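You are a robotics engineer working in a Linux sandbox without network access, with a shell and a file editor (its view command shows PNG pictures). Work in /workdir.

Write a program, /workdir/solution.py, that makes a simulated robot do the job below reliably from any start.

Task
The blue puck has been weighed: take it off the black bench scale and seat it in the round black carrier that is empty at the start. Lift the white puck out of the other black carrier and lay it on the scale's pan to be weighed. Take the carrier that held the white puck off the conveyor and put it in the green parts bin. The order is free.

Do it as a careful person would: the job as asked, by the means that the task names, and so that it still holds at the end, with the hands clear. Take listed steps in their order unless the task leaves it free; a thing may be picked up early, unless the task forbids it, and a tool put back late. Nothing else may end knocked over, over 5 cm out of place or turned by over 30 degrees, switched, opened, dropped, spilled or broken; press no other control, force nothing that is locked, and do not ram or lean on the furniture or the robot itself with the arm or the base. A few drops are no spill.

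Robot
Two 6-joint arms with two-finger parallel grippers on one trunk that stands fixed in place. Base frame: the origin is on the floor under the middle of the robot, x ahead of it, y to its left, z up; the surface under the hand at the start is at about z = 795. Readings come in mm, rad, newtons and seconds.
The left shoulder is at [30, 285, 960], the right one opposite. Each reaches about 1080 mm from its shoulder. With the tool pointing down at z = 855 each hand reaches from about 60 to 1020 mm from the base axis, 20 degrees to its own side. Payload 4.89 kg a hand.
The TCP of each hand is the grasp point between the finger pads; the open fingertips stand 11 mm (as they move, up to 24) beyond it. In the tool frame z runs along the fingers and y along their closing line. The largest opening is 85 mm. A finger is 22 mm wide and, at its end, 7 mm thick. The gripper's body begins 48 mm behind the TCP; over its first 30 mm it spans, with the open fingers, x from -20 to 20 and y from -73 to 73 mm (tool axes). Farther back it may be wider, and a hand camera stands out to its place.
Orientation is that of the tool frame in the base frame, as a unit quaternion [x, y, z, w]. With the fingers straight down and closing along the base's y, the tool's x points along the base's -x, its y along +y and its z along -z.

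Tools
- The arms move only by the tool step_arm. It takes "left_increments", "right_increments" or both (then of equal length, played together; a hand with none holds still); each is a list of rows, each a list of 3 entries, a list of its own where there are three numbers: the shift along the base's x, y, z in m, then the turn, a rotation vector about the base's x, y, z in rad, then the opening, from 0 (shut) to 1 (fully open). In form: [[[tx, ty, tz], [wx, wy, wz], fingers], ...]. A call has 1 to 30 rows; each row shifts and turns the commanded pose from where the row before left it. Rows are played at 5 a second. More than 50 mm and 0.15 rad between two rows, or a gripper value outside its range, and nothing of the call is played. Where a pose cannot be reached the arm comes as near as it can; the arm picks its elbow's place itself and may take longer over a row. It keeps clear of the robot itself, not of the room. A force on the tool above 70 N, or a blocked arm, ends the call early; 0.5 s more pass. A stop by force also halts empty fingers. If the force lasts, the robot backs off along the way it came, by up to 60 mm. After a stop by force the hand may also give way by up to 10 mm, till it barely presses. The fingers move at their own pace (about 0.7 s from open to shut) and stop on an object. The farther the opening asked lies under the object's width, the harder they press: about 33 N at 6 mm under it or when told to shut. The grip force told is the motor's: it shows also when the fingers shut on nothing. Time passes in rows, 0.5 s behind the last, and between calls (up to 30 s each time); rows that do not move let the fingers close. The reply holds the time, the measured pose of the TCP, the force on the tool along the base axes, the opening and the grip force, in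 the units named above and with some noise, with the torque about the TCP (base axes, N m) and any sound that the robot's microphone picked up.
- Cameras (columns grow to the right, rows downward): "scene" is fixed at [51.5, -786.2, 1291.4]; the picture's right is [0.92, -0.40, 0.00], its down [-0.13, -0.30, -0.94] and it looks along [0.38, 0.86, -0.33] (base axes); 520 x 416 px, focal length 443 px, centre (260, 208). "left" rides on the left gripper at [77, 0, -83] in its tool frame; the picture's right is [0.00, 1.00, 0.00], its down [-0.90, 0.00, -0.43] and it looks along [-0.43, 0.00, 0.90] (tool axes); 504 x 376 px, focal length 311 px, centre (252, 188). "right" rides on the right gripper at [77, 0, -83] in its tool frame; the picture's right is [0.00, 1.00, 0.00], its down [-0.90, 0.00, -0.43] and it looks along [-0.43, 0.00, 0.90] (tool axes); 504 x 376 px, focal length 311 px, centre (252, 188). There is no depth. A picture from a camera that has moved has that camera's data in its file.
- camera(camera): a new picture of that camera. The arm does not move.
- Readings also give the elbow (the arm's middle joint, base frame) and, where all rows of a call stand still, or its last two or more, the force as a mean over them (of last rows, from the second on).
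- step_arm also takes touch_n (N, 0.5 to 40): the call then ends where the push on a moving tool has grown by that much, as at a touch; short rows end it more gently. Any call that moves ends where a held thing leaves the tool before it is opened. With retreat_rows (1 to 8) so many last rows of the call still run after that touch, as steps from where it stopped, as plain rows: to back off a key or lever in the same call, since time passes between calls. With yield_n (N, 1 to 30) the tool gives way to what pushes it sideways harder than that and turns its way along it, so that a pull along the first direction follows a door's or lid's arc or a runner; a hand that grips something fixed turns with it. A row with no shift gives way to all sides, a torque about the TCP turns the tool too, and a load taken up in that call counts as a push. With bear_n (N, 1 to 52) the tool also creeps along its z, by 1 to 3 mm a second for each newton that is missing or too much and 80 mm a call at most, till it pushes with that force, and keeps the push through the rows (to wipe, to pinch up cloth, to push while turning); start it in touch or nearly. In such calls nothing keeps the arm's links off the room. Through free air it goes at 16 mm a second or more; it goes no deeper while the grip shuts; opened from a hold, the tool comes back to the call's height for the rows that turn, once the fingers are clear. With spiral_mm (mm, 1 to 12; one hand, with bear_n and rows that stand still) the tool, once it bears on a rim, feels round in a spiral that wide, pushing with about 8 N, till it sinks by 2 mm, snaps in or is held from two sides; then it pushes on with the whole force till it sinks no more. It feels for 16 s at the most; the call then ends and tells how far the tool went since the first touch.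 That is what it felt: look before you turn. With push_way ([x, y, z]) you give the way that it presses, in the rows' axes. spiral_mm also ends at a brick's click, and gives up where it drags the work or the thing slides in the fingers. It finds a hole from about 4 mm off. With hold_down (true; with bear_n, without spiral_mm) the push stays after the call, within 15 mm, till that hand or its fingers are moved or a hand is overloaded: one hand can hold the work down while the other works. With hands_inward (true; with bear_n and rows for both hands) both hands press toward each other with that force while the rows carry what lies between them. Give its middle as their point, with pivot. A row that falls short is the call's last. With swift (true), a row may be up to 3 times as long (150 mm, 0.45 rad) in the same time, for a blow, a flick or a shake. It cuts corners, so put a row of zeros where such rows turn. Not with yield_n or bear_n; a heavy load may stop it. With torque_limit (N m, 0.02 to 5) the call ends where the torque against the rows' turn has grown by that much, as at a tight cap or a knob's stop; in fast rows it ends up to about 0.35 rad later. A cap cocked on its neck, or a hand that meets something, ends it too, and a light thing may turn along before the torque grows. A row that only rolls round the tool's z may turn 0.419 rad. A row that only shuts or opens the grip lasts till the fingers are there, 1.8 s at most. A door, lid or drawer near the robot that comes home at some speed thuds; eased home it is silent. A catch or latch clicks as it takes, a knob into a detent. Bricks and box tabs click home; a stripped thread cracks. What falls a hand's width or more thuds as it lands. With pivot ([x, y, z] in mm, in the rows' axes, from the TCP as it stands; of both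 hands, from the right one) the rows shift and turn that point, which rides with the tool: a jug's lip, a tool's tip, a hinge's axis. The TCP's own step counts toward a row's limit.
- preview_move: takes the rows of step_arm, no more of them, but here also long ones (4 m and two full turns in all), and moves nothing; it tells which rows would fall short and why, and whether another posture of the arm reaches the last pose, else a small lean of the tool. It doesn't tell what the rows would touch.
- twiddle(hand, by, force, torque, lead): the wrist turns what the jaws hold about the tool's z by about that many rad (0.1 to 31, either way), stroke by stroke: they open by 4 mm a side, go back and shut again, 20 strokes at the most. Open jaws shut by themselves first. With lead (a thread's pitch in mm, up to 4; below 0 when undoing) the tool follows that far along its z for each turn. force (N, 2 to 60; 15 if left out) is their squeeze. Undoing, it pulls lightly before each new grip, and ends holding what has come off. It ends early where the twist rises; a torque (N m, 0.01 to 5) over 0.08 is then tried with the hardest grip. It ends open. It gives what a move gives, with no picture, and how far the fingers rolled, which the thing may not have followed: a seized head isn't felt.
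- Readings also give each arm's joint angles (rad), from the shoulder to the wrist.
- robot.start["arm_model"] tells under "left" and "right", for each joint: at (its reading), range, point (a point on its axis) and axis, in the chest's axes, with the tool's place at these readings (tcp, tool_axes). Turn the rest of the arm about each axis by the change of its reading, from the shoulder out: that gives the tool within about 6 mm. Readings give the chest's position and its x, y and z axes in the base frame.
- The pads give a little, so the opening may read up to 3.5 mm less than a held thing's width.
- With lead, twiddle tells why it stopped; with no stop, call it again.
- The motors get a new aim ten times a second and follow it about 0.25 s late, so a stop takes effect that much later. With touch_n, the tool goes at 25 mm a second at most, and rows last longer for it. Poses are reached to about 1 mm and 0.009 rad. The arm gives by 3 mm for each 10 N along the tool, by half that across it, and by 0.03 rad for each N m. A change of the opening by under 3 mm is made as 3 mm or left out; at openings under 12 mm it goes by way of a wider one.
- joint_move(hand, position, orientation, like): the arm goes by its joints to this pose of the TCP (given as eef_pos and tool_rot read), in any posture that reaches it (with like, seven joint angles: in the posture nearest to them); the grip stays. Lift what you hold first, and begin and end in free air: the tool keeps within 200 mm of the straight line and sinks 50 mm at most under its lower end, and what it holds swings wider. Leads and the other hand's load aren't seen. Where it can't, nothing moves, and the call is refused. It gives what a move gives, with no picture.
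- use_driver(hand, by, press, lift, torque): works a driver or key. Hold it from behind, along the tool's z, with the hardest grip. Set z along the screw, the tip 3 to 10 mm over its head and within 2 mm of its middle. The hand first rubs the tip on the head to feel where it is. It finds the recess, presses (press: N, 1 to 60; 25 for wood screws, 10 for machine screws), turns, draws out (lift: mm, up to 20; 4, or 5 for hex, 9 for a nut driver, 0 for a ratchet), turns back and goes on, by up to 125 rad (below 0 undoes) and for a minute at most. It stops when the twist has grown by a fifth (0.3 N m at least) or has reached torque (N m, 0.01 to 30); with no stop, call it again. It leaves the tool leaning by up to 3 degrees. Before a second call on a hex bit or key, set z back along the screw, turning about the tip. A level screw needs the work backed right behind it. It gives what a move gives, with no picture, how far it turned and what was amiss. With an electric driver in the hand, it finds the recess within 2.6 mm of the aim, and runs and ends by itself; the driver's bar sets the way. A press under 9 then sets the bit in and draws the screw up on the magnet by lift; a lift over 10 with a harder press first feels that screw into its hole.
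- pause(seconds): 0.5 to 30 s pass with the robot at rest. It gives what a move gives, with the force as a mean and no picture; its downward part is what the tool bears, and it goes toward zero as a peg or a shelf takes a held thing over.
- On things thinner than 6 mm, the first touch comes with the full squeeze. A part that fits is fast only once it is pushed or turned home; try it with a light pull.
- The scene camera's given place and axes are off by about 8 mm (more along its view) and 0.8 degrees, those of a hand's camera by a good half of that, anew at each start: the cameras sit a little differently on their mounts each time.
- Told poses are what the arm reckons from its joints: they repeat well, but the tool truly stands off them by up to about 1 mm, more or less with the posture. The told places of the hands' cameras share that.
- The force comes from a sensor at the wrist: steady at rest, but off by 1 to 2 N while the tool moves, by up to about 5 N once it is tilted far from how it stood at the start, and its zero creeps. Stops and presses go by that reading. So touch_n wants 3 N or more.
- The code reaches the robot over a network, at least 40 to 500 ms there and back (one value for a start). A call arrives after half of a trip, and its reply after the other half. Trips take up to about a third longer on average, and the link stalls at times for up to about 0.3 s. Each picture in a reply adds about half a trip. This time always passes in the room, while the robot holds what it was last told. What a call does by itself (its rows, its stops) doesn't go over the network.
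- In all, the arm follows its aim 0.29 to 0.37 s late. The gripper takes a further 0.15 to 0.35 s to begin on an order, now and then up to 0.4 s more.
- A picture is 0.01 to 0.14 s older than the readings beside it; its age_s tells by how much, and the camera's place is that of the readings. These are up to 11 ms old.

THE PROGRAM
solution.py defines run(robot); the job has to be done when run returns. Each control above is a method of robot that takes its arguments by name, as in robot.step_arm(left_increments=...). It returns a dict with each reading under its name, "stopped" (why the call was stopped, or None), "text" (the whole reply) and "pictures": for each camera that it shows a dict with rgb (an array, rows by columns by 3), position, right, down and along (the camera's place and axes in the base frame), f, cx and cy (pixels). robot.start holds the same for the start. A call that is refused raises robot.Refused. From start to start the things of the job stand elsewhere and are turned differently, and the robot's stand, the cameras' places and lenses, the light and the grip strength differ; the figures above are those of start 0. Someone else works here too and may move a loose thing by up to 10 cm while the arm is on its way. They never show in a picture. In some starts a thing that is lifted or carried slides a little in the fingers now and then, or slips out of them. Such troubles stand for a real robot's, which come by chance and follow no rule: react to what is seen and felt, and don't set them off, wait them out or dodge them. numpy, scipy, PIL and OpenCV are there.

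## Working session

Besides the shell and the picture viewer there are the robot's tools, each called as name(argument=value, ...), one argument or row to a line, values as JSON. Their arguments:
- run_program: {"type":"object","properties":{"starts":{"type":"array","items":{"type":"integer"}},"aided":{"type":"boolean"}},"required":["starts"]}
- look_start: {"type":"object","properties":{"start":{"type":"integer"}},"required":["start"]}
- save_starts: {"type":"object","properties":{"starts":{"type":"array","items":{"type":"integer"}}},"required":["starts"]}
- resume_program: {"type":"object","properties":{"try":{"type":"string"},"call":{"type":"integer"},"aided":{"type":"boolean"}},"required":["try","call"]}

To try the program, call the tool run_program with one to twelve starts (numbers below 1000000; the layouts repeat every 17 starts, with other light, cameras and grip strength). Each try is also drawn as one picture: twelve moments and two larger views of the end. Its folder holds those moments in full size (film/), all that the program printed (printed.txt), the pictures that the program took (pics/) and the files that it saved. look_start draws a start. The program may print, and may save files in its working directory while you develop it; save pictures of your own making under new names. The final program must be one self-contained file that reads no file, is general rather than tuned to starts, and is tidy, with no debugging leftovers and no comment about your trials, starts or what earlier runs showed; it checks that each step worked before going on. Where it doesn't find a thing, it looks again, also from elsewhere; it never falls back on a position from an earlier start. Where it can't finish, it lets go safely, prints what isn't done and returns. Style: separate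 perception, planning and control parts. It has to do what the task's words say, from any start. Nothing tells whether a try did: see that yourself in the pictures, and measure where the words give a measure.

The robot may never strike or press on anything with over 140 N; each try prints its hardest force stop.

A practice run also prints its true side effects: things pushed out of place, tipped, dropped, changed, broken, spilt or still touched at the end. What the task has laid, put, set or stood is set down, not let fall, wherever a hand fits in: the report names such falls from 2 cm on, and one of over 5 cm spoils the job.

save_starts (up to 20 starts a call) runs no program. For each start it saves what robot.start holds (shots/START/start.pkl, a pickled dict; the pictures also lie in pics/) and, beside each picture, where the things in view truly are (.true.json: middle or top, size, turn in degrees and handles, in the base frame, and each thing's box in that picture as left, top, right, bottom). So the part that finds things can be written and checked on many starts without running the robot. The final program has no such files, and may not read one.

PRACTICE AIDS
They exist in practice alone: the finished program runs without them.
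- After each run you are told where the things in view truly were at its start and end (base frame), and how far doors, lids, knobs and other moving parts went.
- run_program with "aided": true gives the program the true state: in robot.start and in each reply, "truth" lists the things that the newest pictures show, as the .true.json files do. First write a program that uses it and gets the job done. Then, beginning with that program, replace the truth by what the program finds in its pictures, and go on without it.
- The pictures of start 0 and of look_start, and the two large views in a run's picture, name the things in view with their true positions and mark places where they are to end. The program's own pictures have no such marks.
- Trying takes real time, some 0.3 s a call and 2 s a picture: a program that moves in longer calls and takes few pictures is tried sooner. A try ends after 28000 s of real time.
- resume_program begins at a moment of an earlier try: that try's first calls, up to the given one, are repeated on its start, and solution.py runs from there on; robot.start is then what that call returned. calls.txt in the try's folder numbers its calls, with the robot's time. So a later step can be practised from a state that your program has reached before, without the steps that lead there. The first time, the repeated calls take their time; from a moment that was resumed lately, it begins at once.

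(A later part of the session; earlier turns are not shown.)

run_program(
  starts=[60,61,62,63,64,65,66,67,68,69,70,71],
)

```text
start 60: the program ran to its end; ended at 174 s after 127 calls; force stops 0; side effects: none; picture: runs/031_start60/film.png
truly, at the start (base frame, mm): puck middle [538.0, -135.0, 822.0], turned -90.0 degrees; carrier top [523.0, -397.0, 803.0], turned 95.0 degrees; puck middle [846.0, 114.0, 963.0], turned -90.0 degrees; bench scale pan top [538.0, -135.0, 813.0], turned -90.0 degrees; puck carrier middle [846.0, 114.0, 952.0], turned -90.0 degrees; good bin top [384.0, 289.0, 799.0], turned -122.0 degrees; parts bin middle [384.0, 289.0, 857.0], turned -122.0 degrees; bench scale tare button middle [434.0, -190.0, 814.0], slid to -0.0 (shut 0.0, open 2.0); start button middle [739.0, -355.0, 874.0], slid to -0.0 (shut 0.0, open 4.0); bench scale middle [520.0, -135.0, 804.0], turned -90.0 degrees; puck carrier middle [523.0, -397.0, 801.0], turned 95.0 degrees
truly, at the end (base frame, mm): puck middle [523.0, -397.0, 812.0], turned -90.0 degrees; carrier top [523.0, -397.0, 803.0], turned 95.0 degrees; puck middle [536.0, -136.0, 822.0], turned -90.0 degrees; bench scale pan top [538.0, -135.0, 813.0], turned -90.0 degrees; puck carrier middle [390.0, 293.0, 805.0], turned 27.0 degrees; good bin top [384.0, 289.0, 799.0], turned -122.0 degrees; stop button middle [739.0, -417.0, 874.0], slid to -0.0 (shut 0.0, open 4.0); reset button middle [739.0, -479.0, 874.0], slid to -0.0 (shut 0.0, open 4.0); start button middle [739.0, -355.0, 874.0], slid to -0.0 (shut 0.0, open 4.0); parts bin middle [384.0, 289.0, 857.0], turned -122.0 degrees; jog button middle [739.0, -541.0, 874.0], slid to -0.0 (shut 0.0, open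 4.0); puck carrier middle [523.0, -397.0, 801.0], turned 95.0 degrees; read button middle [739.0, -603.0, 874.0], slid to -0.0 (shut 0.0, open 4.0)
truly, parts that move: bench scale tare button slides from 0 (shut) to 2 (open) mm: -0 at the start, -0 to -0 on the way, -0 at the end; start button slides from 0 (shut) to 4 (open) mm: -0 at the start, -0 to -0 on the way, -0 at the end; stop button slides from 0 (shut) to 4 (open) mm: -0 at the start, -0 to -0 on the way, -0 at the end; reset button slides from 0 (shut) to 4 (open) mm: -0 at the start, -0 to -0 on the way, -0 at the end; jog button slides from 0 (shut) to 4 (open) mm: -0 at the start, -0 to -0 on the way, -0 at the end; read button slides from 0 (shut) to 4 (open) mm: -0 at the start, -0 to -0 on the way, -0 at the end; direction switch turns from -30 (shut) to 30 (open) degrees: -30 at the start, -30 to -30 on the way, -30 at the end; camera hold switch turns from -30 (shut) to 30 (open) degrees: -30 at the start, -30 to -30 on the way, -30 at the end
All three steps are done.

start 61: the program ran to its end; ended at 161 s after 124 calls; force stops 0; side effects: none; picture: runs/031_start61/film.png
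truly, at the start (base frame, mm): puck middle [538.0, -135.0, 822.0], turned -90.0 degrees; carrier top [458.0, -299.0, 803.0], turned -67.0 degrees; puck middle [846.0, 114.0, 963.0], turned -90.0 degrees; bench scale pan top [538.0, -135.0, 813.0], turned -90.0 degrees; puck carrier middle [846.0, 114.0, 952.0], turned -90.0 degrees; parts bin middle [356.0, 312.0, 857.0], turned -134.0 degrees; bench scale tare button middle [434.0, -190.0, 814.0], slid to -0.0 (shut 0.0, open 2.0); bench scale middle [520.0, -135.0, 804.0], turned -90.0 degrees; puck carrier middle [458.0, -299.0, 801.0], turned -67.0 degrees; start button middle [739.0, -355.0, 874.0], slid to -0.0 (shut 0.0, open 4.0)
truly, at the end (base frame, mm): puck middle [458.0, -299.0, 812.0], turned -90.0 degrees; carrier top [458.0, -299.0, 803.0], turned -67.0 degrees; puck middle [540.0, -136.0, 822.0], turned -90.0 degrees; bench scale pan top [538.0, -135.0, 813.0], turned -90.0 degrees; puck carrier middle [347.0, 328.0, 805.0], turned -101.0 degrees; good bin top [356.0, 312.0, 799.0], turned -134.0 degrees; reset button middle [739.0, -479.0, 874.0], slid to -0.0 (shut 0.0, open 4.0); start button middle [739.0, -355.0, 874.0], slid to -0.0 (shut 0.0, open 4.0); jog button middle [739.0, -541.0, 874.0], slid to -0.0 (shut 0.0, open 4.0); parts bin middle [356.0, 312.0, 857.0], turned -134.0 degrees; puck carrier middle [458.0, -299.0, 801.0], turned -67.0 degrees
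truly, parts that move: bench scale tare button slides from 0 (shut) to 2 (open) mm: -0 at the start, -0 to -0 on the way, -0 at the end; start button slides from 0 (shut) to 4 (open) mm: -0 at the start, -0 to -0 on the way, -0 at the end; stop button slides from 0 (shut) to 4 (open) mm: -0 at the start, -0 to -0 on the way, -0 at the end; reset button slides from 0 (shut) to 4 (open) mm: -0 at the start, -0 to -0 on the way, -0 at the end; jog button slides from 0 (shut) to 4 (open) mm: -0 at the start, -0 to -0 on the way, -0 at the end; read button slides from 0 (shut) to 4 (open) mm: -0 at the start, -0 to -0 on the way, -0 at the end; direction switch turns from -30 (shut) to 30 (open) degrees: -30 at the start, -30 to -30 on the way, -30 at the end; camera hold switch turns from -30 (shut) to 30 (open) degrees: -30 at the start, -30 to -30 on the way, -30 at the end
All three steps are done.

start 62: the program ran to its end; ended at 241 s after 157 calls; force stops 0; side effects: none; picture: runs/031_start62/film.png
truly, at the start (base frame, mm): puck middle [488.0, -135.0, 822.0], turned -90.0 degrees; carrier top [504.0, -310.0, 803.0], turned 121.0 degrees; puck middle [796.0, 114.0, 963.0], turned -90.0 degrees; bench scale pan top [488.0, -135.0, 813.0], turned -90.0 degrees; puck carrier middle [796.0, 114.0, 952.0], turned -90.0 degrees; good bin top [411.0, 295.0, 799.0], turned 46.0 degrees; start button middle [689.0, -355.0, 874.0], slid to -0.0 (shut 0.0, open 4.0); parts bin middle [411.0, 295.0, 857.0], turned 46.0 degrees; bench scale middle [470.0, -135.0, 804.0], turned -90.0 degrees; puck carrier middle [504.0, -310.0, 801.0], turned 121.0 degrees; bench scale tare button middle [384.0, -190.0, 814.0], slid to -0.0 (shut 0.0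, open 2.0); stop button middle [689.0, -417.0, 874.0], slid to -0.0 (shut 0.0, open 4.0); direction switch middle [790.0, -370.0, 881.0], turned to -30.0 degrees (shut -30.0, open 30.0); reset button middle [689.0, -479.0, 874.0], slid to -0.0 (shut 0.0, open 4.0)
truly, at the end (base frame, mm): puck middle [504.0, -310.0, 812.0], turned -90.0 degrees; carrier top [504.0, -310.0, 803.0], turned 121.0 degrees; puck middle [489.0, -136.0, 822.0], turned -85.0 degrees; bench scale pan top [488.0, -135.0, 813.0], turned -90.0 degrees; puck carrier middle [415.0, 297.0, 805.0], turned -103.0 degrees; good bin top [411.0, 295.0, 799.0], turned 46.0 degrees; parts bin middle [411.0, 295.0, 857.0], turned 46.0 degrees; start button middle [689.0, -355.0, 874.0], slid to -0.0 (shut 0.0, open 4.0); puck carrier middle [504.0, -310.0, 801.0], turned 121.0 degrees
truly, parts that move: start button slides from 0 (shut) to 4 (open) mm: -0 at the start, -0 to -0 on the way, -0 at the end; bench scale tare button slides from 0 (shut) to 2 (open) mm: -0 at the start, -0 to -0 on the way, -0 at the end; stop button slides from 0 (shut) to 4 (open) mm: -0 at the start, -0 to -0 on the way, -0 at the end; direction switch turns from -30 (shut) to 30 (open) degrees: -30 at the start, -30 to -30 on the way, -30 at the end; reset button slides from 0 (shut) to 4 (open) mm: -0 at the start, -0 to -0 on the way, -0 at the end; jog button slides from 0 (shut) to 4 (open) mm: -0 at the start, -0 to -0 on the way, -0 at the end; read button slides from 0 (shut) to 4 (open) mm: -0 at the start, -0 to -0 on the way, -0 at the end; camera hold switch turns from -30 (shut) to 30 (open) degrees: -30 at the start, -30 to -30 on the way, -30 at the end
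Setback: the white puck slipped out of the fingers.
Setback: the white puck slipped out of the fingers.
All three steps are done.

start 63: the program ran to its end; ended at 281 s after 202 calls; force stops 0; side effects: none; picture: runs/031_start63/film.png
truly, at the start (base frame, mm): puck middle [588.0, -135.0, 822.0], turned -90.0 degrees; carrier top [504.0, -365.0, 803.0], turned -120.0 degrees; puck middle [896.0, 114.0, 963.0], turned -90.0 degrees; bench scale pan top [588.0, -135.0, 813.0], turned -90.0 degrees; puck carrier middle [896.0, 114.0, 952.0], turned -90.0 degrees; good bin top [428.0, 137.0, 799.0], turned -125.0 degrees; parts bin middle [428.0, 137.0, 857.0], turned -125.0 degrees; puck carrier middle [504.0, -365.0, 801.0], turned -120.0 degrees; bench scale tare button middle [484.0, -190.0, 814.0], slid to -0.0 (shut 0.0, open 2.0); start button middle [789.0, -355.0, 874.0], slid to -0.0 (shut 0.0, open 4.0); bench scale middle [570.0, -135.0, 804.0], turned -90.0 degrees; stop button middle [789.0, -417.0, 874.0], slid to -0.0 (shut 0.0, open 4.0); reset button middle [789.0, -479.0, 874.0], slid to -0.0 (shut 0.0, open 4.0)
truly, at the end (base frame, mm): puck middle [503.0, -366.0, 812.0], turned -85.0 degrees; carrier top [504.0, -365.0, 803.0], turned -120.0 degrees; puck middle [587.0, -136.0, 822.0], turned -93.0 degrees; bench scale pan top [588.0, -135.0, 813.0], turned -90.0 degrees; puck carrier middle [405.0, 143.0, 805.0], turned 30.0 degrees; good bin top [428.0, 137.0, 799.0], turned -125.0 degrees; parts bin middle [428.0, 137.0, 857.0], turned -125.0 degrees; start button middle [789.0, -355.0, 874.0], slid to -0.0 (shut 0.0, open 4.0); puck carrier middle [504.0, -365.0, 801.0], turned -120.0 degrees
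truly, parts that move: bench scale tare button slides from 0 (shut) to 2 (open) mm: -0 at the start, -0 to -0 on the way, -0 at the end; start button slides from 0 (shut) to 4 (open) mm: -0 at the start, -0 to -0 on the way, -0 at the end; stop button slides from 0 (shut) to 4 (open) mm: -0 at the start, -0 to -0 on the way, -0 at the end; reset button slides from 0 (shut) to 4 (open) mm: -0 at the start, -0 to -0 on the way, -0 at the end; zero button slides from 0 (shut) to 4 (open) mm: -0 at the start, -0 to -0 on the way, -0 at the end
Setback: the blue puck slipped out of the fingers.
Setback: the white puck slipped out of the fingers.
Setback: the white puck did not come to rest where it should.
Setback: the conveyor's carrier slipped out of the fingers.
All three steps are done.

start 64: the program ran to its end; ended at 222 s after 173 calls; force stops 0; side effects: none; picture: runs/031_start64/film.png
truly, at the start (base frame, mm): puck middle [588.0, -35.0, 822.0], turned -90.0 degrees; carrier top [640.0, -208.0, 803.0], turned -153.0 degrees; puck middle [896.0, 214.0, 963.0], turned -90.0 degrees; bench scale pan top [588.0, -35.0, 813.0], turned -90.0 degrees; puck carrier middle [896.0, 214.0, 952.0], turned -90.0 degrees; good bin top [500.0, 422.0, 799.0], turned -72.0 degrees; parts bin middle [500.0, 422.0, 857.0], turned -72.0 degrees
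truly, at the end (base frame, mm): puck middle [647.0, -243.0, 812.0], turned -93.0 degrees; carrier top [645.0, -242.0, 803.0], turned -147.0 degrees; puck middle [587.0, -35.0, 822.0], turned -90.0 degrees; bench scale pan top [588.0, -35.0, 813.0], turned -90.0 degrees; puck carrier middle [512.0, 432.0, 805.0], turned -41.0 degrees; good bin top [500.0, 422.0, 799.0], turned -72.0 degrees; stop button middle [789.0, -317.0, 874.0], slid to -0.0 (shut 0.0, open 4.0); reset button middle [789.0, -379.0, 874.0], slid to -0.0 (shut 0.0, open 4.0); start button middle [789.0, -255.0, 874.0], slid to -0.0 (shut 0.0, open 4.0); parts bin middle [500.0, 422.0, 857.0], turned -72.0 degrees; jog button middle [789.0, -441.0, 874.0], slid to -0.0 (shut 0.0, open 4.0); puck carrier middle [645.0, -242.0, 801.0], turned -147.0 degrees; read button middle [789.0, -503.0, 874.0], slid to -0.0 (shut 0.0, open 4.0)
truly, parts that move: bench scale tare button slides from 0 (shut) to 2 (open) mm: -0 at the start, -0 to -0 on the way, -0 at the end; stop button slides from 0 (shut) to 4 (open) mm: -0 at the start, -0 to -0 on the way, -0 at the end; reset button slides from 0 (shut) to 4 (open) mm: -0 at the start, -0 to -0 on the way, -0 at the end; start button slides from 0 (shut) to 4 (open) mm: -0 at the start, -0 to -0 on the way, -0 at the end; jog button slides from 0 (shut) to 4 (open) mm: -0 at the start, -0 to -0 on the way, -0 at the end; read button slides from 0 (shut) to 4 (open) mm: -0 at the start, -0 to -0 on the way, -0 at the end; direction switch turns from -30 (shut) to 30 (open) degrees: -30 at the start, -30 to -30 on the way, -30 at the end; camera hold switch turns from -30 (shut) to 30 (open) degrees: -30 at the start, -30 to -30 on the way, -30 at the end
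Setback: the blue puck slipped out of the fingers.
Setback: the blue puck slipped out of the fingers.
Setback: the white puck slipped out of the fingers.
All three steps are done.

start 65: the program ran to its end; ended at 162 s after 132 calls; force stops 0; side effects: none; picture: runs/031_start65/film.png
truly, at the start (base frame, mm): puck middle [588.0, -85.0, 822.0], turned -90.0 degrees; carrier top [605.0, -278.0, 803.0], turned 99.0 degrees; puck middle [896.0, 164.0, 963.0], turned -90.0 degrees; bench scale pan top [588.0, -85.0, 813.0], turned -90.0 degrees; puck carrier middle [896.0, 164.0, 952.0], turned -90.0 degrees; good bin top [537.0, 370.0, 799.0], turned 21.0 degrees; bench scale tare button middle [484.0, -140.0, 814.0], slid to -0.0 (shut 0.0, open 2.0); parts bin middle [537.0, 370.0, 857.0], turned 21.0 degrees; puck carrier middle [605.0, -278.0, 801.0], turned 99.0 degrees; bench scale middle [570.0, -85.0, 804.0], turned -90.0 degrees; start button middle [789.0, -305.0, 874.0], slid to -0.0 (shut 0.0, open 4.0)
truly, at the end (base frame, mm): puck middle [605.0, -278.0, 812.0], turned -83.0 degrees; carrier top [605.0, -278.0, 803.0], turned 99.0 degrees; puck middle [590.0, -85.0, 822.0], turned -90.0 degrees; bench scale pan top [588.0, -85.0, 813.0], turned -90.0 degrees; puck carrier middle [551.0, 360.0, 805.0], turned -127.0 degrees; good bin top [537.0, 370.0, 799.0], turned 21.0 degrees; stop button middle [789.0, -367.0, 874.0], slid to -0.0 (shut 0.0, open 4.0); start button middle [789.0, -305.0, 874.0], slid to -0.0 (shut 0.0, open 4.0); parts bin middle [537.0, 370.0, 857.0], turned 21.0 degrees; puck carrier middle [605.0, -278.0, 801.0], turned 99.0 degrees
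truly, parts that move: bench scale tare button slides from 0 (shut) to 2 (open) mm: -0 at the start, -0 to -0 on the way, -0 at the end; start button slides from 0 (shut) to 4 (open) mm: -0 at the start, -0 to -0 on the way, -0 at the end; stop button slides from 0 (shut) to 4 (open) mm: -0 at the start, -0 to -0 on the way, -0 at the end; reset button slides from 0 (shut) to 4 (open) mm: -0 at the start, -0 to -0 on the way, -0 at the end; direction switch turns from -30 (shut) to 30 (open) degrees: -30 at the start, -30 to -30 on the way, -30 at the end; camera hold switch turns from -30 (shut) to 30 (open) degrees: -30 at the start, -30 to -30 on the way, -30 at the end; speed dial turns from -60 (shut) to 60 (open) degrees: 0 at the start, 0 to 0 on the way, 0 at the end
All three steps are done.

start 66: the program ran to its end; ended at 327 s after 208 calls; force stops 0; side effects: none; picture: runs/031_start66/film.png
truly, at the start (base frame, mm): puck middle [588.0, -135.0, 822.0], turned -90.0 degrees; carrier top [370.0, -190.0, 803.0], turned -78.0 degrees; puck middle [896.0, 114.0, 963.0], turned -90.0 degrees; bench scale pan top [588.0, -135.0, 813.0], turned -90.0 degrees; puck carrier middle [896.0, 114.0, 952.0], turned -90.0 degrees; good bin top [414.0, 150.0, 799.0], turned 106.0 degrees; parts bin middle [414.0, 150.0, 857.0], turned 106.0 degrees; bench scale tare button middle [484.0, -190.0, 814.0], slid to -0.0 (shut 0.0, open 2.0); puck carrier middle [370.0, -190.0, 801.0], turned -78.0 degrees; bench scale middle [570.0, -135.0, 804.0], turned -90.0 degrees
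truly, at the end (base frame, mm): puck middle [369.0, -190.0, 812.0], turned -76.0 degrees; carrier top [370.0, -190.0, 803.0], turned -78.0 degrees; puck middle [588.0, -136.0, 822.0], turned -95.0 degrees; bench scale pan top [588.0, -135.0, 813.0], turned -90.0 degrees; puck carrier middle [416.0, 148.0, 805.0], turned -120.0 degrees; good bin top [414.0, 150.0, 799.0], turned 106.0 degrees; parts bin middle [414.0, 150.0, 857.0], turned 106.0 degrees; start button middle [789.0, -355.0, 874.0], slid to -0.0 (shut 0.0, open 4.0)
truly, parts that move: bench scale tare button slides from 0 (shut) to 2 (open) mm: -0 at the start, -0 to -0 on the way, -0 at the end; stop button slides from 0 (shut) to 4 (open) mm: -0 at the start, -0 to -0 on the way, -0 at the end; start button slides from 0 (shut) to 4 (open) mm: -0 at the start, -0 to -0 on the way, -0 at the end; read button slides from 0 (shut) to 4 (open) mm: -0 at the start, -0 to -0 on the way, -0 at the end; reset button slides from 0 (shut) to 4 (open) mm: -0 at the start, -0 to -0 on the way, -0 at the end
Setback: the blue puck slipped out of the fingers.
Setback: the white puck slipped out of the fingers.
Setback: the conveyor's carrier slipped out of the fingers.
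Setback: the conveyor's carrier slipped out of the fingers.
All three steps are done.

start 67: the program ran to its end; ended at 169 s after 124 calls; force stops 0; side effects: none; picture: runs/031_start67/film.png
truly, at the start (base frame, mm): puck middle [488.0, -135.0, 822.0], turned -90.0 degrees; carrier top [423.0, -389.0, 803.0], turned 54.0 degrees; puck middle [796.0, 114.0, 963.0], turned -90.0 degrees; bench scale pan top [488.0, -135.0, 813.0], turned -90.0 degrees; puck carrier middle [796.0, 114.0, 952.0], turned -90.0 degrees; good bin top [304.0, 110.0, 799.0], turned -143.0 degrees; start button middle [689.0, -355.0, 874.0], slid to -0.0 (shut 0.0, open 4.0); stop button middle [689.0, -417.0, 874.0], slid to -0.0 (shut 0.0, open 4.0); reset button middle [689.0, -479.0, 874.0], slid to -0.0 (shut 0.0, open 4.0); parts bin middle [304.0, 110.0, 857.0], turned -143.0 degrees; puck carrier middle [423.0, -389.0, 801.0], turned 54.0 degrees; direction switch middle [790.0, -370.0, 881.0], turned to -30.0 degrees (shut -30.0, open 30.0); bench scale tare button middle [384.0, -190.0, 814.0], slid to -0.0 (shut 0.0, open 2.0); bench scale middle [470.0, -135.0, 804.0], turned -90.0 degrees; jog button middle [689.0, -541.0, 874.0], slid to -0.0 (shut 0.0, open 4.0); camera hold switch middle [790.0, -465.0, 881.0], turned to -30.0 degrees (shut -30.0, open 30.0)
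truly, at the end (base frame, mm): puck middle [422.0, -389.0, 812.0], turned -90.0 degrees; carrier top [423.0, -389.0, 803.0], turned 54.0 degrees; puck middle [486.0, -136.0, 822.0], turned -90.0 degrees; bench scale pan top [488.0, -135.0, 813.0], turned -90.0 degrees; puck carrier middle [320.0, 104.0, 805.0], turned -112.0 degrees; good bin top [304.0, 110.0, 799.0], turned -143.0 degrees; stop button middle [689.0, -417.0, 874.0], slid to -0.0 (shut 0.0, open 4.0); reset button middle [689.0, -479.0, 874.0], slid to -0.0 (shut 0.0, open 4.0); parts bin middle [304.0, 110.0, 857.0], turned -143.0 degrees; start button middle [689.0, -355.0, 874.0], slid to -0.0 (shut 0.0, open 4.0); jog button middle [689.0, -541.0, 874.0], slid to -0.0 (shut 0.0, open 4.0); puck carrier middle [423.0, -389.0, 801.0], turned 54.0 degrees; read button middle [689.0, -603.0, 874.0], slid to -0.0 (shut 0.0, open 4.0)
truly, parts that move: start button slides from 0 (shut) to 4 (open) mm: -0 at the start, -0 to -0 on the way, -0 at the end; stop button slides from 0 (shut) to 4 (open) mm: -0 at the start, -0 to -0 on the way, -0 at the end; reset button slides from 0 (shut) to 4 (open) mm: -0 at the start, -0 to -0 on the way, -0 at the end; direction switch turns from -30 (shut) to 30 (open) degrees: -30 at the start, -30 to -30 on the way, -30 at the end; bench scale tare button slides from 0 (shut) to 2 (open) mm: -0 at the start, -0 to -0 on the way, -0 at the end; jog button slides from 0 (shut) to 4 (open) mm: -0 at the start, -0 to -0 on the way, -0 at the end; camera hold switch turns from -30 (shut) to 30 (open) degrees: -30 at the start, -30 to -30 on the way, -30 at the end; read button slides from 0 (shut) to 4 (open) mm: -0 at the start, -0 to -0 on the way, -0 at the end
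All three steps are done.

start 68: the program ran to its end; ended at 194 s after 147 calls; force stops 0; side effects: none; picture: runs/031_start68/film.png
truly, at the start (base frame, mm): puck middle [488.0, -135.0, 822.0], turned -90.0 degrees; carrier top [266.0, -159.0, 803.0], turned 57.0 degrees; puck middle [796.0, 114.0, 963.0], turned -90.0 degrees; bench scale pan top [488.0, -135.0, 813.0], turned -90.0 degrees; puck carrier middle [796.0, 114.0, 952.0], turned -90.0 degrees; good bin top [332.0, 181.0, 799.0], turned -175.0 degrees; parts bin middle [332.0, 181.0, 857.0], turned -175.0 degrees; start button middle [689.0, -355.0, 874.0], slid to -0.0 (shut 0.0, open 4.0); bench scale middle [470.0, -135.0, 804.0], turned -90.0 degrees; bench scale tare button middle [384.0, -190.0, 814.0], slid to -0.0 (shut 0.0, open 2.0); stop button middle [689.0, -417.0, 874.0], slid to -0.0 (shut 0.0, open 4.0)
truly, at the end (base frame, mm): puck middle [266.0, -159.0, 812.0], turned -93.0 degrees; carrier top [266.0, -159.0, 803.0], turned 57.0 degrees; puck middle [487.0, -135.0, 822.0], turned -90.0 degrees; bench scale pan top [488.0, -135.0, 813.0], turned -90.0 degrees; puck carrier middle [340.0, 168.0, 805.0], turned -102.0 degrees; good bin top [332.0, 181.0, 799.0], turned -175.0 degrees; parts bin middle [332.0, 181.0, 857.0], turned -175.0 degrees; reset button middle [689.0, -479.0, 874.0], slid to -0.0 (shut 0.0, open 4.0); start button middle [689.0, -355.0, 874.0], slid to -0.0 (shut 0.0, open 4.0); jog button middle [689.0, -541.0, 874.0], slid to -0.0 (shut 0.0, open 4.0); read button middle [689.0, -603.0, 874.0], slid to -0.0 (shut 0.0, open 4.0)
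truly, parts that move: start button slides from 0 (shut) to 4 (open) mm: -0 at the start, -0 to -0 on the way, -0 at the end; bench scale tare button slides from 0 (shut) to 2 (open) mm: -0 at the start, -0 to -0 on the way, -0 at the end; stop button slides from 0 (shut) to 4 (open) mm: -0 at the start, -0 to -0 on the way, -0 at the end; reset button slides from 0 (shut) to 4 (open) mm: -0 at the start, -0 to -0 on the way, -0 at the end; jog button slides from 0 (shut) to 4 (open) mm: -0 at the start, -0 to -0 on the way, -0 at the end; read button slides from 0 (shut) to 4 (open) mm: -0 at the start, -0 to -0 on the way, -0 at the end; camera hold switch turns from -30 (shut) to 30 (open) degrees: -30 at the start, -30 to -30 on the way, -30 at the end
Setback: the conveyor's carrier slipped out of the fingers.
All three steps are done.

start 69: the program ran to its end; ended at 182 s after 140 calls; force stops 0; side effects: none; picture: runs/031_start69/film.png
truly, at the start (base frame, mm): puck middle [538.0, -35.0, 822.0], turned -90.0 degrees; carrier top [451.0, -211.0, 803.0], turned -15.0 degrees; puck middle [846.0, 214.0, 963.0], turned -90.0 degrees; bench scale pan top [538.0, -35.0, 813.0], turned -90.0 degrees; puck carrier middle [846.0, 214.0, 952.0], turned -90.0 degrees; good bin top [486.0, 321.0, 799.0], turned -37.0 degrees; bench scale tare button middle [434.0, -90.0, 814.0], slid to -0.0 (shut 0.0, open 2.0); puck carrier middle [451.0, -211.0, 801.0], turned -15.0 degrees; bench scale middle [520.0, -35.0, 804.0], turned -90.0 degrees; parts bin middle [486.0, 321.0, 857.0], turned -37.0 degrees
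truly, at the end (base frame, mm): puck middle [450.0, -212.0, 812.0], turned -90.0 degrees; carrier top [451.0, -211.0, 803.0], turned -15.0 degrees; puck middle [534.0, -45.0, 822.0], turned -94.0 degrees; bench scale pan top [538.0, -35.0, 813.0], turned -90.0 degrees; puck carrier middle [473.0, 294.0, 805.0], turned 176.0 degrees; good bin top [486.0, 321.0, 799.0], turned -37.0 degrees; parts bin middle [486.0, 321.0, 857.0], turned -37.0 degrees; start button middle [739.0, -255.0, 874.0], slid to -0.0 (shut 0.0, open 4.0); puck carrier middle [451.0, -211.0, 801.0], turned -15.0 degrees
truly, parts that move: bench scale tare button slides from 0 (shut) to 2 (open) mm: -0 at the start, -0 to -0 on the way, -0 at the end; reset button slides from 0 (shut) to 4 (open) mm: -0 at the start, -0 to -0 on the way, -0 at the end; stop button slides from 0 (shut) to 4 (open) mm: -0 at the start, -0 to -0 on the way, -0 at the end; jog button slides from 0 (shut) to 4 (open) mm: -0 at the start, -0 to -0 on the way, -0 at the end; start button slides from 0 (shut) to 4 (open) mm: -0 at the start, -0 to -0 on the way, -0 at the end; direction switch turns from -30 (shut) to 30 (open) degrees: -30 at the start, -30 to -30 on the way, -30 at the end; camera hold switch turns from -30 (shut) to 30 (open) degrees: -30 at the start, -30 to -30 on the way, -30 at the end
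Setback: the conveyor's carrier slipped out of the fingers.
All three steps are done.

start 70: the program ran to its end; ended at 360 s after 262 calls; force stops 0; side effects: none; picture: runs/031_start70/film.png
truly, at the start (base frame, mm): puck middle [538.0, -135.0, 822.0], turned -90.0 degrees; carrier top [617.0, -356.0, 803.0], turned 138.0 degrees; puck middle [846.0, 114.0, 963.0], turned -90.0 degrees; bench scale pan top [538.0, -135.0, 813.0], turned -90.0 degrees; puck carrier middle [846.0, 114.0, 952.0], turned -90.0 degrees; good bin top [435.0, 261.0, 799.0], turned 18.0 degrees; bench scale tare button middle [434.0, -190.0, 814.0], slid to -0.0 (shut 0.0, open 2.0); bench scale middle [520.0, -135.0, 804.0], turned -90.0 degrees; start button middle [739.0, -355.0, 874.0], slid to -0.0 (shut 0.0, open 4.0); puck carrier middle [617.0, -356.0, 801.0], turned 138.0 degrees; stop button middle [739.0, -417.0, 874.0], slid to -0.0 (shut 0.0, open 4.0)
truly, at the end (base frame, mm): puck middle [617.0, -356.0, 812.0], turned -93.0 degrees; carrier top [617.0, -356.0, 803.0], turned 138.0 degrees; puck middle [312.0, -93.0, 833.0], turned -155.0 degrees; bench scale pan top [538.0, -135.0, 813.0], turned -90.0 degrees; puck carrier middle [450.0, 235.0, 805.0], turned -140.0 degrees; good bin top [435.0, 261.0, 799.0], turned 18.0 degrees; stop button middle [739.0, -417.0, 874.0], slid to -0.0 (shut 0.0, open 4.0); reset button middle [739.0, -479.0, 874.0], slid to -0.0 (shut 0.0, open 4.0); parts bin middle [435.0, 261.0, 857.0], turned 18.0 degrees; start button middle [739.0, -355.0, 874.0], slid to -0.0 (shut 0.0, open 4.0); jog button middle [739.0, -541.0, 874.0], slid to -0.0 (shut 0.0, open 4.0); puck carrier middle [617.0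, -356.0, 801.0], turned 138.0 degrees; read button middle [739.0, -603.0, 874.0], slid to -0.0 (shut 0.0, open 4.0)
truly, parts that move: bench scale tare button slides from 0 (shut) to 2 (open) mm: -0 at the start, -0 to -0 on the way, -0 at the end; start button slides from 0 (shut) to 4 (open) mm: -0 at the start, -0 to -0 on the way, -0 at the end; stop button slides from 0 (shut) to 4 (open) mm: -0 at the start, -0 to -0 on the way, -0 at the end; reset button slides from 0 (shut) to 4 (open) mm: -0 at the start, -0 to -0 on the way, -0 at the end; jog button slides from 0 (shut) to 4 (open) mm: -0 at the start, -0 to -0 on the way, -0 at the end; read button slides from 0 (shut) to 4 (open) mm: -0 at the start, -0 to -0 on the way, -0 at the end; direction switch turns from -30 (shut) to 30 (open) degrees: -30 at the start, -30 to -30 on the way, -30 at the end; camera hold switch turns from -30 (shut) to 30 (open) degrees: -30 at the start, -30 to -30 on the way, -30 at the end
Setback: the white puck slipped out of the fingers.
Setback: the white puck slipped out of the fingers.
Setback: the white puck is nowhere to be seen.
Setback: the conveyor's carrier slipped out of the fingers.
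Setback: the white puck is nowhere to be seen.
Not done: laying the white puck on the scale's pan.

start 71: the program ran to its end; ended at 184 s after 133 calls; force stops 0; side effects: none; picture: runs/031_start71/film.png
truly, at the start (base frame, mm): puck middle [538.0, -85.0, 822.0], turned -90.0 degrees; carrier top [483.0, -320.0, 803.0], turned -7.0 degrees; puck middle [846.0, 164.0, 963.0], turned -90.0 degrees; bench scale pan top [538.0, -85.0, 813.0], turned -90.0 degrees; puck carrier middle [846.0, 164.0, 952.0], turned -90.0 degrees; good bin top [488.0, 154.0, 799.0], turned -163.0 degrees; parts bin middle [488.0, 154.0, 857.0], turned -163.0 degrees; puck carrier middle [483.0, -320.0, 801.0], turned -7.0 degrees; bench scale tare button middle [434.0, -140.0, 814.0], slid to -0.0 (shut 0.0, open 2.0); start button middle [739.0, -305.0, 874.0], slid to -0.0 (shut 0.0, open 4.0); stop button middle [739.0, -367.0, 874.0], slid to -0.0 (shut 0.0, open 4.0); reset button middle [739.0, -429.0, 874.0], slid to -0.0 (shut 0.0, open 4.0); bench scale middle [520.0, -85.0, 804.0], turned -90.0 degrees
truly, at the end (base frame, mm): puck middle [484.0, -319.0, 812.0], turned -90.0 degrees; carrier top [483.0, -320.0, 803.0], turned -7.0 degrees; puck middle [529.0, -73.0, 822.0], turned -90.0 degrees; bench scale pan top [538.0, -85.0, 813.0], turned -90.0 degrees; puck carrier middle [499.0, 144.0, 805.0], turned -132.0 degrees; good bin top [488.0, 154.0, 799.0], turned -163.0 degrees; parts bin middle [488.0, 154.0, 857.0], turned -163.0 degrees; start button middle [739.0, -305.0, 874.0], slid to -0.0 (shut 0.0, open 4.0); puck carrier middle [483.0, -320.0, 801.0], turned -7.0 degrees
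truly, parts that move: bench scale tare button slides from 0 (shut) to 2 (open) mm: -0 at the start, -0 to -0 on the way, -0 at the end; start button slides from 0 (shut) to 4 (open) mm: -0 at the start, -0 to -0 on the way, -0 at the end; stop button slides from 0 (shut) to 4 (open) mm: -0 at the start, -0 to -0 on the way, -0 at the end; reset button slides from 0 (shut) to 4 (open) mm: -0 at the start, -0 to -0 on the way, -0 at the end; direction switch turns from -30 (shut) to 30 (open) degrees: -30 at the start, -30 to -30 on the way, -30 at the end; camera hold switch turns from -30 (shut) to 30 (open) degrees: -30 at the start, -30 to -30 on the way, -30 at the end; zero button slides from 0 (shut) to 4 (open) mm: -0 at the start, -0 to -0 on the way, -0 at the end
All three steps are done.
```

```bash
cd /workdir; grep -n "PRINT\|left the tool" runs/031_start70/log.txt | cut -c1-200; sed -n 48,125p runs/031_start70/log.txt | cut -c1-150
```

```text
64:66 t77.3 left 23  [737.4, 66.0, 987.9] yaw 0 tip 0 F [0.0, -0.6, 0.4] o 37.2 stopped in row 7 (left hand): the held thing left the tool; the commanded pose i
65:PRINT Setback: the white puck slipped out of the fingers.
86:88 t103.2 left 24  [691.6, 96.5, 981.1] yaw 0 tip 13 F [0.6, -0.8, 0.4] o 34.3 stopped in row 9 (left hand): the held thing left the tool; the commanded pose i
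87:PRINT Setback: the white puck slipped out of the fingers.
140:PRINT Setback: the white puck is nowhere to be seen.
156:161 t208.0 left 24  [771.1, 263.0, 1008.3] yaw 48 tip 5 F [-0.2, -0.1, -0.3] o 0.0 stopped in row 8 (left hand): the held thing left the tool; the commanded pose i
157:PRINT Setback: the conveyor's carrier slipped out of the fingers.
243:PRINT Setback: the white puck is nowhere to be seen.
253:PRINT Not done: laying the white puck on the scale's pan.
   spot carrier on the table [617.1, -356.4, 801.5] tilt 0 sup 1.00 0.0s
50 t55.6 right 2  [652.6, -358.6, 898.1] yaw 0 tip 0 F [-0.3, -0.5, 0.4] o 84.7 
51 PIC 11 right [652.4, -358.6, 898.1]  | 
   spot blue puck [616.8, -356.6, 812.1] tilt 0 sup 1.00 0.0s
53 t59.9 right 14  [522.6, -437.8, 1209.1] yaw 90 tip 29 F [-1.0, 1.4, -1.3] o 84.7 
54 preview left left hand would fall short: row 3, 4, 5 (row 3: joint 3 at its end (1 is at the shoulder); short by 41.0 mm and 0.192 rad; no clear po
56 t63.8 left 14  [810.4, 115.4, 1165.3] yaw 0 tip 12 F [-0.4, -0.1, 0.4] o 85.1 
57 PIC 12 left [810.7, 115.1, 1165.0]  | 
   spot white puck [846.9, 114.3, 961.3] tilt 0 sup 1.00 0.0s
59 t66.1 left 4  [846.6, 114.2, 1007.1] yaw 0 tip 0 F [0.2, 0.1, 0.1] o 85.1 
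60 PIC 13 left [846.2, 114.5, 1006.8]  | 
   spot white puck [846.5, 114.2, 961.9] tilt 0 sup 1.00 0.0s
61 t67.4 left 1  [846.1, 114.5, 1007.1] yaw 0 tip 0 F [0.1, -0.4, 0.2] o 85.1 
62 t70.6 left 12 {'touch_n': 4.0} [846.3, 114.1, 974.3] yaw 0 tip 0 F [0.2, -0.7, 0.8] o 85.1 
63 t73.0 left 1  [846.3, 114.1, 974.6] yaw 0 tip 0 F [0.5, -0.3, 3.3] o 75.9 
64 t74.2 left 2  [846.3, 114.3, 993.7] yaw 0 tip 0 F [0.4, -0.4, -1.0] o 75.9 
66 t77.3 left 23  [737.4, 66.0, 987.9] yaw 0 tip 0 F [0.0, -0.6, 0.4] o 37.2 stopped in row 7 (left hand): the held thing left the tool; the commanded
PRINT Setback: the white puck slipped out of the fingers.
67 t79.4 left 1  [737.3, 66.1, 988.0] yaw 0 tip 0 F [0.2, -0.3, 1.2] o 85.1 
68 pause {'seconds': 1.0} 
70 t83.0 left 5  [741.9, 66.4, 1162.8] yaw 0 tip 0 F [0.1, 0.1, -0.2] o 85.1 
71 t84.1 left 1  [742.1, 66.4, 1162.5] yaw 0 tip 0 F [0.3, 0.1, 0.2] o 85.1 
72 PIC 14 left [742.0, 66.3, 1162.0]  | 
   spot white puck [773.9, 94.3, 961.8] tilt 0 sup 0.96 0.9s
73 preview left left hand would fall short: row 3 (row 3: joint 3 at its end (1 is at the shoulder); short by 34.0 mm and 0.0 rad; no clear posture re
75 t86.8 left 2  [737.2, 95.2, 1167.0] yaw 0 tip 12 F [0.1, -0.7, 0.7] o 85.1 
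76 PIC 15 left [737.0, 95.2, 1166.6]  | 
   spot white puck [774.2, 93.9, 962.6] tilt 0 sup 0.94 0.0s
78 t89.1 left 4  [774.0, 93.4, 1008.2] yaw 0 tip 0 F [0.2, -0.5, 0.4] o 85.1 
79 PIC 16 left [774.3, 93.3, 1007.6]  | 
   spot white puck [774.5, 93.3, 959.5] tilt 20 sup 0.99 0.0s
81 t91.6 left 5  [759.1, 93.4, 1002.9] yaw 0 tip 19 F [0.5, -0.9, 1.0] o 85.1 
82 PIC 17 left [759.5, 93.2, 1002.9]  | 
   spot white puck [774.8, 93.2, 960.1] tilt 19 sup 0.97 0.1s
83 t93.1 left 1  [759.9, 93.0, 1002.9] yaw 0 tip 20 F [0.3, -0.3, 0.4] o 85.1 
84 t96.4 left 12 {'touch_n': 4.0} [770.9, 93.2, 971.0] yaw 0 tip 20 F [0.4, -0.3, 0.9] o 85.1 
85 t98.5 left 1  [770.7, 93.1, 971.1] yaw 0 tip 20 F [0.1, -0.2, 1.0] o 75.7 
86 t99.9 left 2  [770.9, 93.3, 990.4] yaw 0 tip 20 F [0.4, -0.3, -1.1] o 75.7 
88 t103.2 left 24  [691.6, 96.5, 981.1] yaw 0 tip 13 F [0.6, -0.8, 0.4] o 34.3 stopped in row 9 (left hand): the held thing left the tool; the command
PRINT Setback: the white puck slipped out of the fingers.
89 t105.2 left 1  [691.5, 96.5, 981.1] yaw 0 tip 13 F [0.2, -1.0, 0.5] o 84.7 
90 pause {'seconds': 1.0} 
92 t108.3 left 2  [699.1, 96.6, 1011.9] yaw 0 tip 0 F [0.2, -0.9, 0.1] o 84.7 
93 t109.4 left 1  [699.1, 96.7, 1012.3] yaw 0 tip 0 F [-0.1, -0.3, 0.1] o 84.7 
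94 PIC 18 left [698.9, 96.7, 1012.1]  | 
   spot white puck None 1.0s
96 t112.6 left 5  [650.4, 98.2, 1196.1] yaw 0 tip 0 F [-0.6, -0.5, 0.3] o 84.7 
97 PIC 19 left [650.3, 98.1, 1196.3]  | 
   spot white puck None 1.4s
99 t115.9 left 3  [576.6, 50.5, 1177.7] yaw 0 tip 0 F [0.4, -0.5, 0.3] o 84.7 
100 PIC 20 left [576.1, 50.3, 1177.3]  | 
   spot white puck None 1.4s
101 preview left left hand would fall short: row 2, 3, 4 (row 2: joint 3 at its end (1 is at the shoulder); short by 55.0 mm and 0.0 rad; no clear pos
103 t119.6 left 5  [753.0, 161.0, 1219.9] yaw 0 tip 11 F [0.2, -1.3, 0.6] o 84.7 
104 PIC 21 left [753.1, 161.0, 1219.5]  | 
   spot white puck None 1.8s
105 preview left left hand would fall short: row 1, 2, 3, 4 (row 1: joint 3 at its end (1 is at the shoulder); short by 47.0 mm and 0.035 rad; no clea
106 preview left left hand would fall short: row 2, 3, 4 (row 2: joint 3 at its end (1 is at the shoulder); short by 106.0 mm and 0.0 rad; no clear po
108 t124.4 left 7  [692.2, -119.6, 1196.5] yaw 0 tip 25 F [0.2, 0.1, 0.4] o 84.7 
109 PIC 22 left [692.4, -120.0, 1196.1]  | 
   spot white puck None 1.6s
111 t129.7 left 12  [575.0, 400.4, 1177.6] yaw 0 tip 0 F [0.0, -0.2, 0.2] o 84.7 
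112 PIC 23 left [575.2, 400.5, 1177.6]  | 
   spot white puck None 1.2s
114 t133.3 left 6  [355.7, 271.8, 1176.6] yaw 0 tip 0 F [-0.1, 0.0, 0.5] o 84.7 
115 PIC 24 left [355.9, 271.6, 1176.4]  | 
   spot white puck None 1.4s
116 preview left left hand would fall short: row 6 (row 6: joint 3 at its end (1 is at the shoulder); short by 45.0 mm and 0.0 rad; no clear posture r
118 t138.1 left 10  [753.3, 420.4, 1220.5] yaw 0 tip 12 F [0.6, -0.9, 0.0] o 84.7 
119 PIC 25 left [753.5, 420.6, 1219.8]  | 
   spot white puck None 2.0s
121 t144.3 left 15  [235.6, 50.0, 1178.7] yaw 0 tip 0 F [0.1, -0.1, 0.0] o 84.7 
122 PIC 26 left [235.5, 49.8, 1178.3]  | 
   spot white puck None 1.2s
124 t149.5 left 14  [522.6, 167.5, 1214.9] yaw -90 tip 29 F [0.7, 0.5, -0.2] o 84.7 
126 t153.3 right 14  [376.7, -220.6, 1171.0] yaw 0 tip 0 F [0.0, -1.1, -0.3] o 84.7 
127 PIC 27 right [376.6, -220.6, 1171.1]  | 
   spot white puck None 1.1s
```

View /workdir/runs/031_start70/film.png

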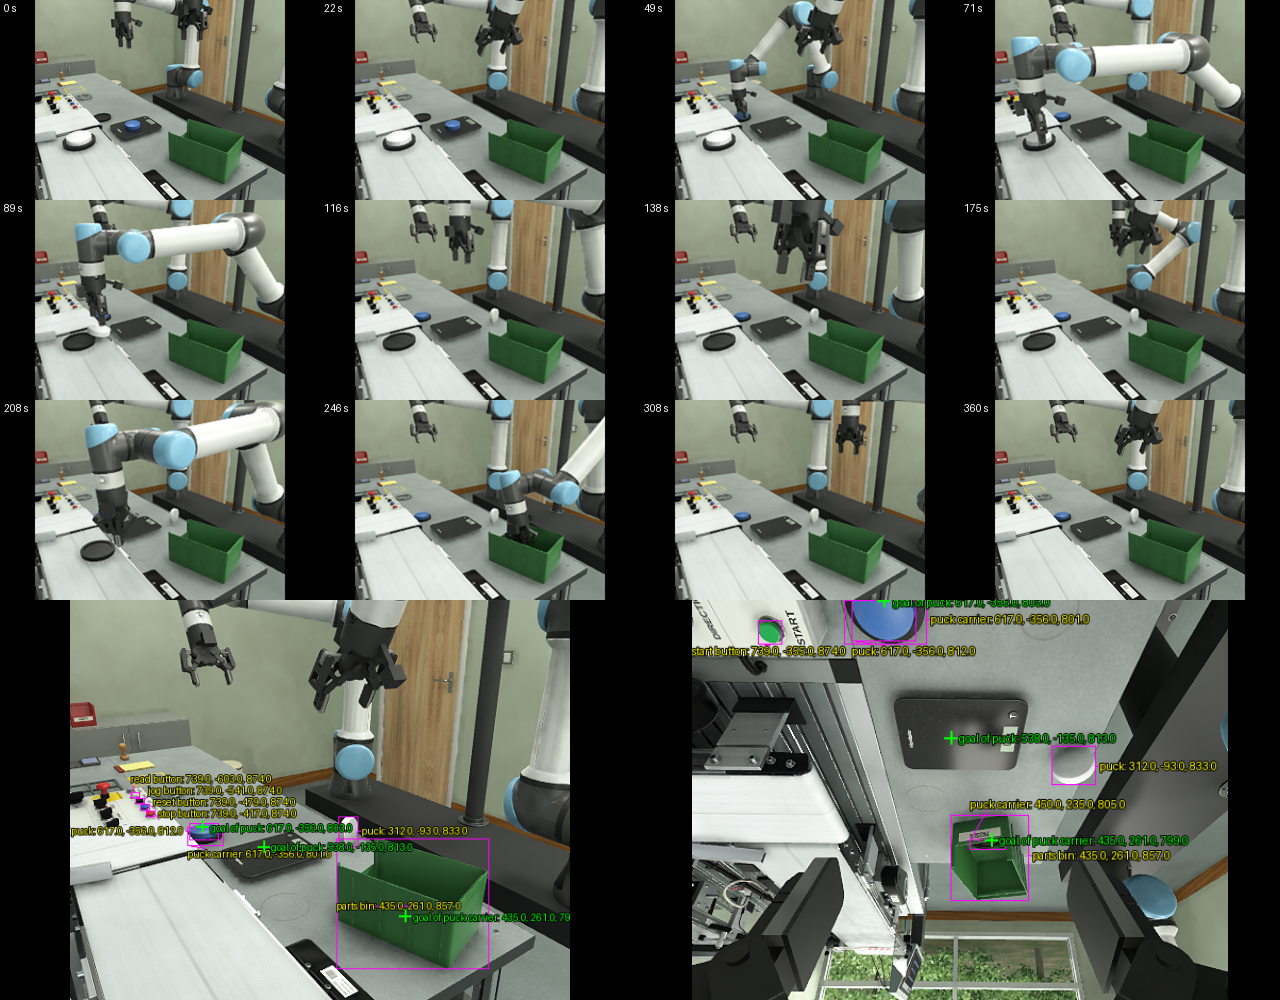

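```bash
cd /workdir; cat dev/vp.py; grep " PIC " runs/031_start70/log.txt | sed -n 19,36p | cut -c1-70; cd dev; python3 vp.py 031_start70:20,26,27,29,31,32
```

```text
from lib import *
def V(run,n,keep=False):
    r=pickle.load(open(f'/workdir/runs/{run}/v{n:03d}.pkl','rb')); v=S.View(r['picture'],S.Pose(*r['tool']),S.Pose(*r['mount']),r['opening'])
    if keep: v.hidden=np.unpackbits(r['hidden']).reshape(v.hidden.shape)
    return v,r
if __name__=='__main__':
    ims=[]
    for a in sys.argv[1:]:
        run,ns=a.split(':')
        for n in ns.split(','):
            v,r=V(run,int(n)); im=v.picture['rgb'][:,:,::-1].copy(); cv2.putText(im,f'{run} {n}',(5,18),0,0.5,(0,255,255),2); ims.append(im)
    sheet(ims,min(3,len(ims)) if len(ims)!=4 else 2)
94 PIC 18 left [698.9, 96.7, 1012.1]  | 
97 PIC 19 left [650.3, 98.1, 1196.3]  | 
100 PIC 20 left [576.1, 50.3, 1177.3]  | 
104 PIC 21 left [753.1, 161.0, 1219.5]  | 
109 PIC 22 left [692.4, -120.0, 1196.1]  | 
112 PIC 23 left [575.2, 400.5, 1177.6]  | 
115 PIC 24 left [355.9, 271.6, 1176.4]  | 
119 PIC 25 left [753.5, 420.6, 1219.8]  | 
122 PIC 26 left [235.5, 49.8, 1178.3]  | 
127 PIC 27 right [376.6, -220.6, 1171.1]  | 
130 PIC 28 right [576.6, -401.2, 1171.1]  | 
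135 PIC 29 left [256.2, 480.8, 1177.6]  | 
140 PIC 30 right [236.4, -350.4, 1171.5]  | 
143 PIC 31 right [406.5, -621.0, 1171.1]  | 
150 PIC 32 left [809.9, 115.9, 1152.7]  | 
154 PIC 33 left [808.5, 135.9, 1011.1]  | 
167 PIC 34 left [804.9, 235.1, 1155.6]  | 
171 PIC 35 left [776.8, 219.4, 1011.2]  | 
```

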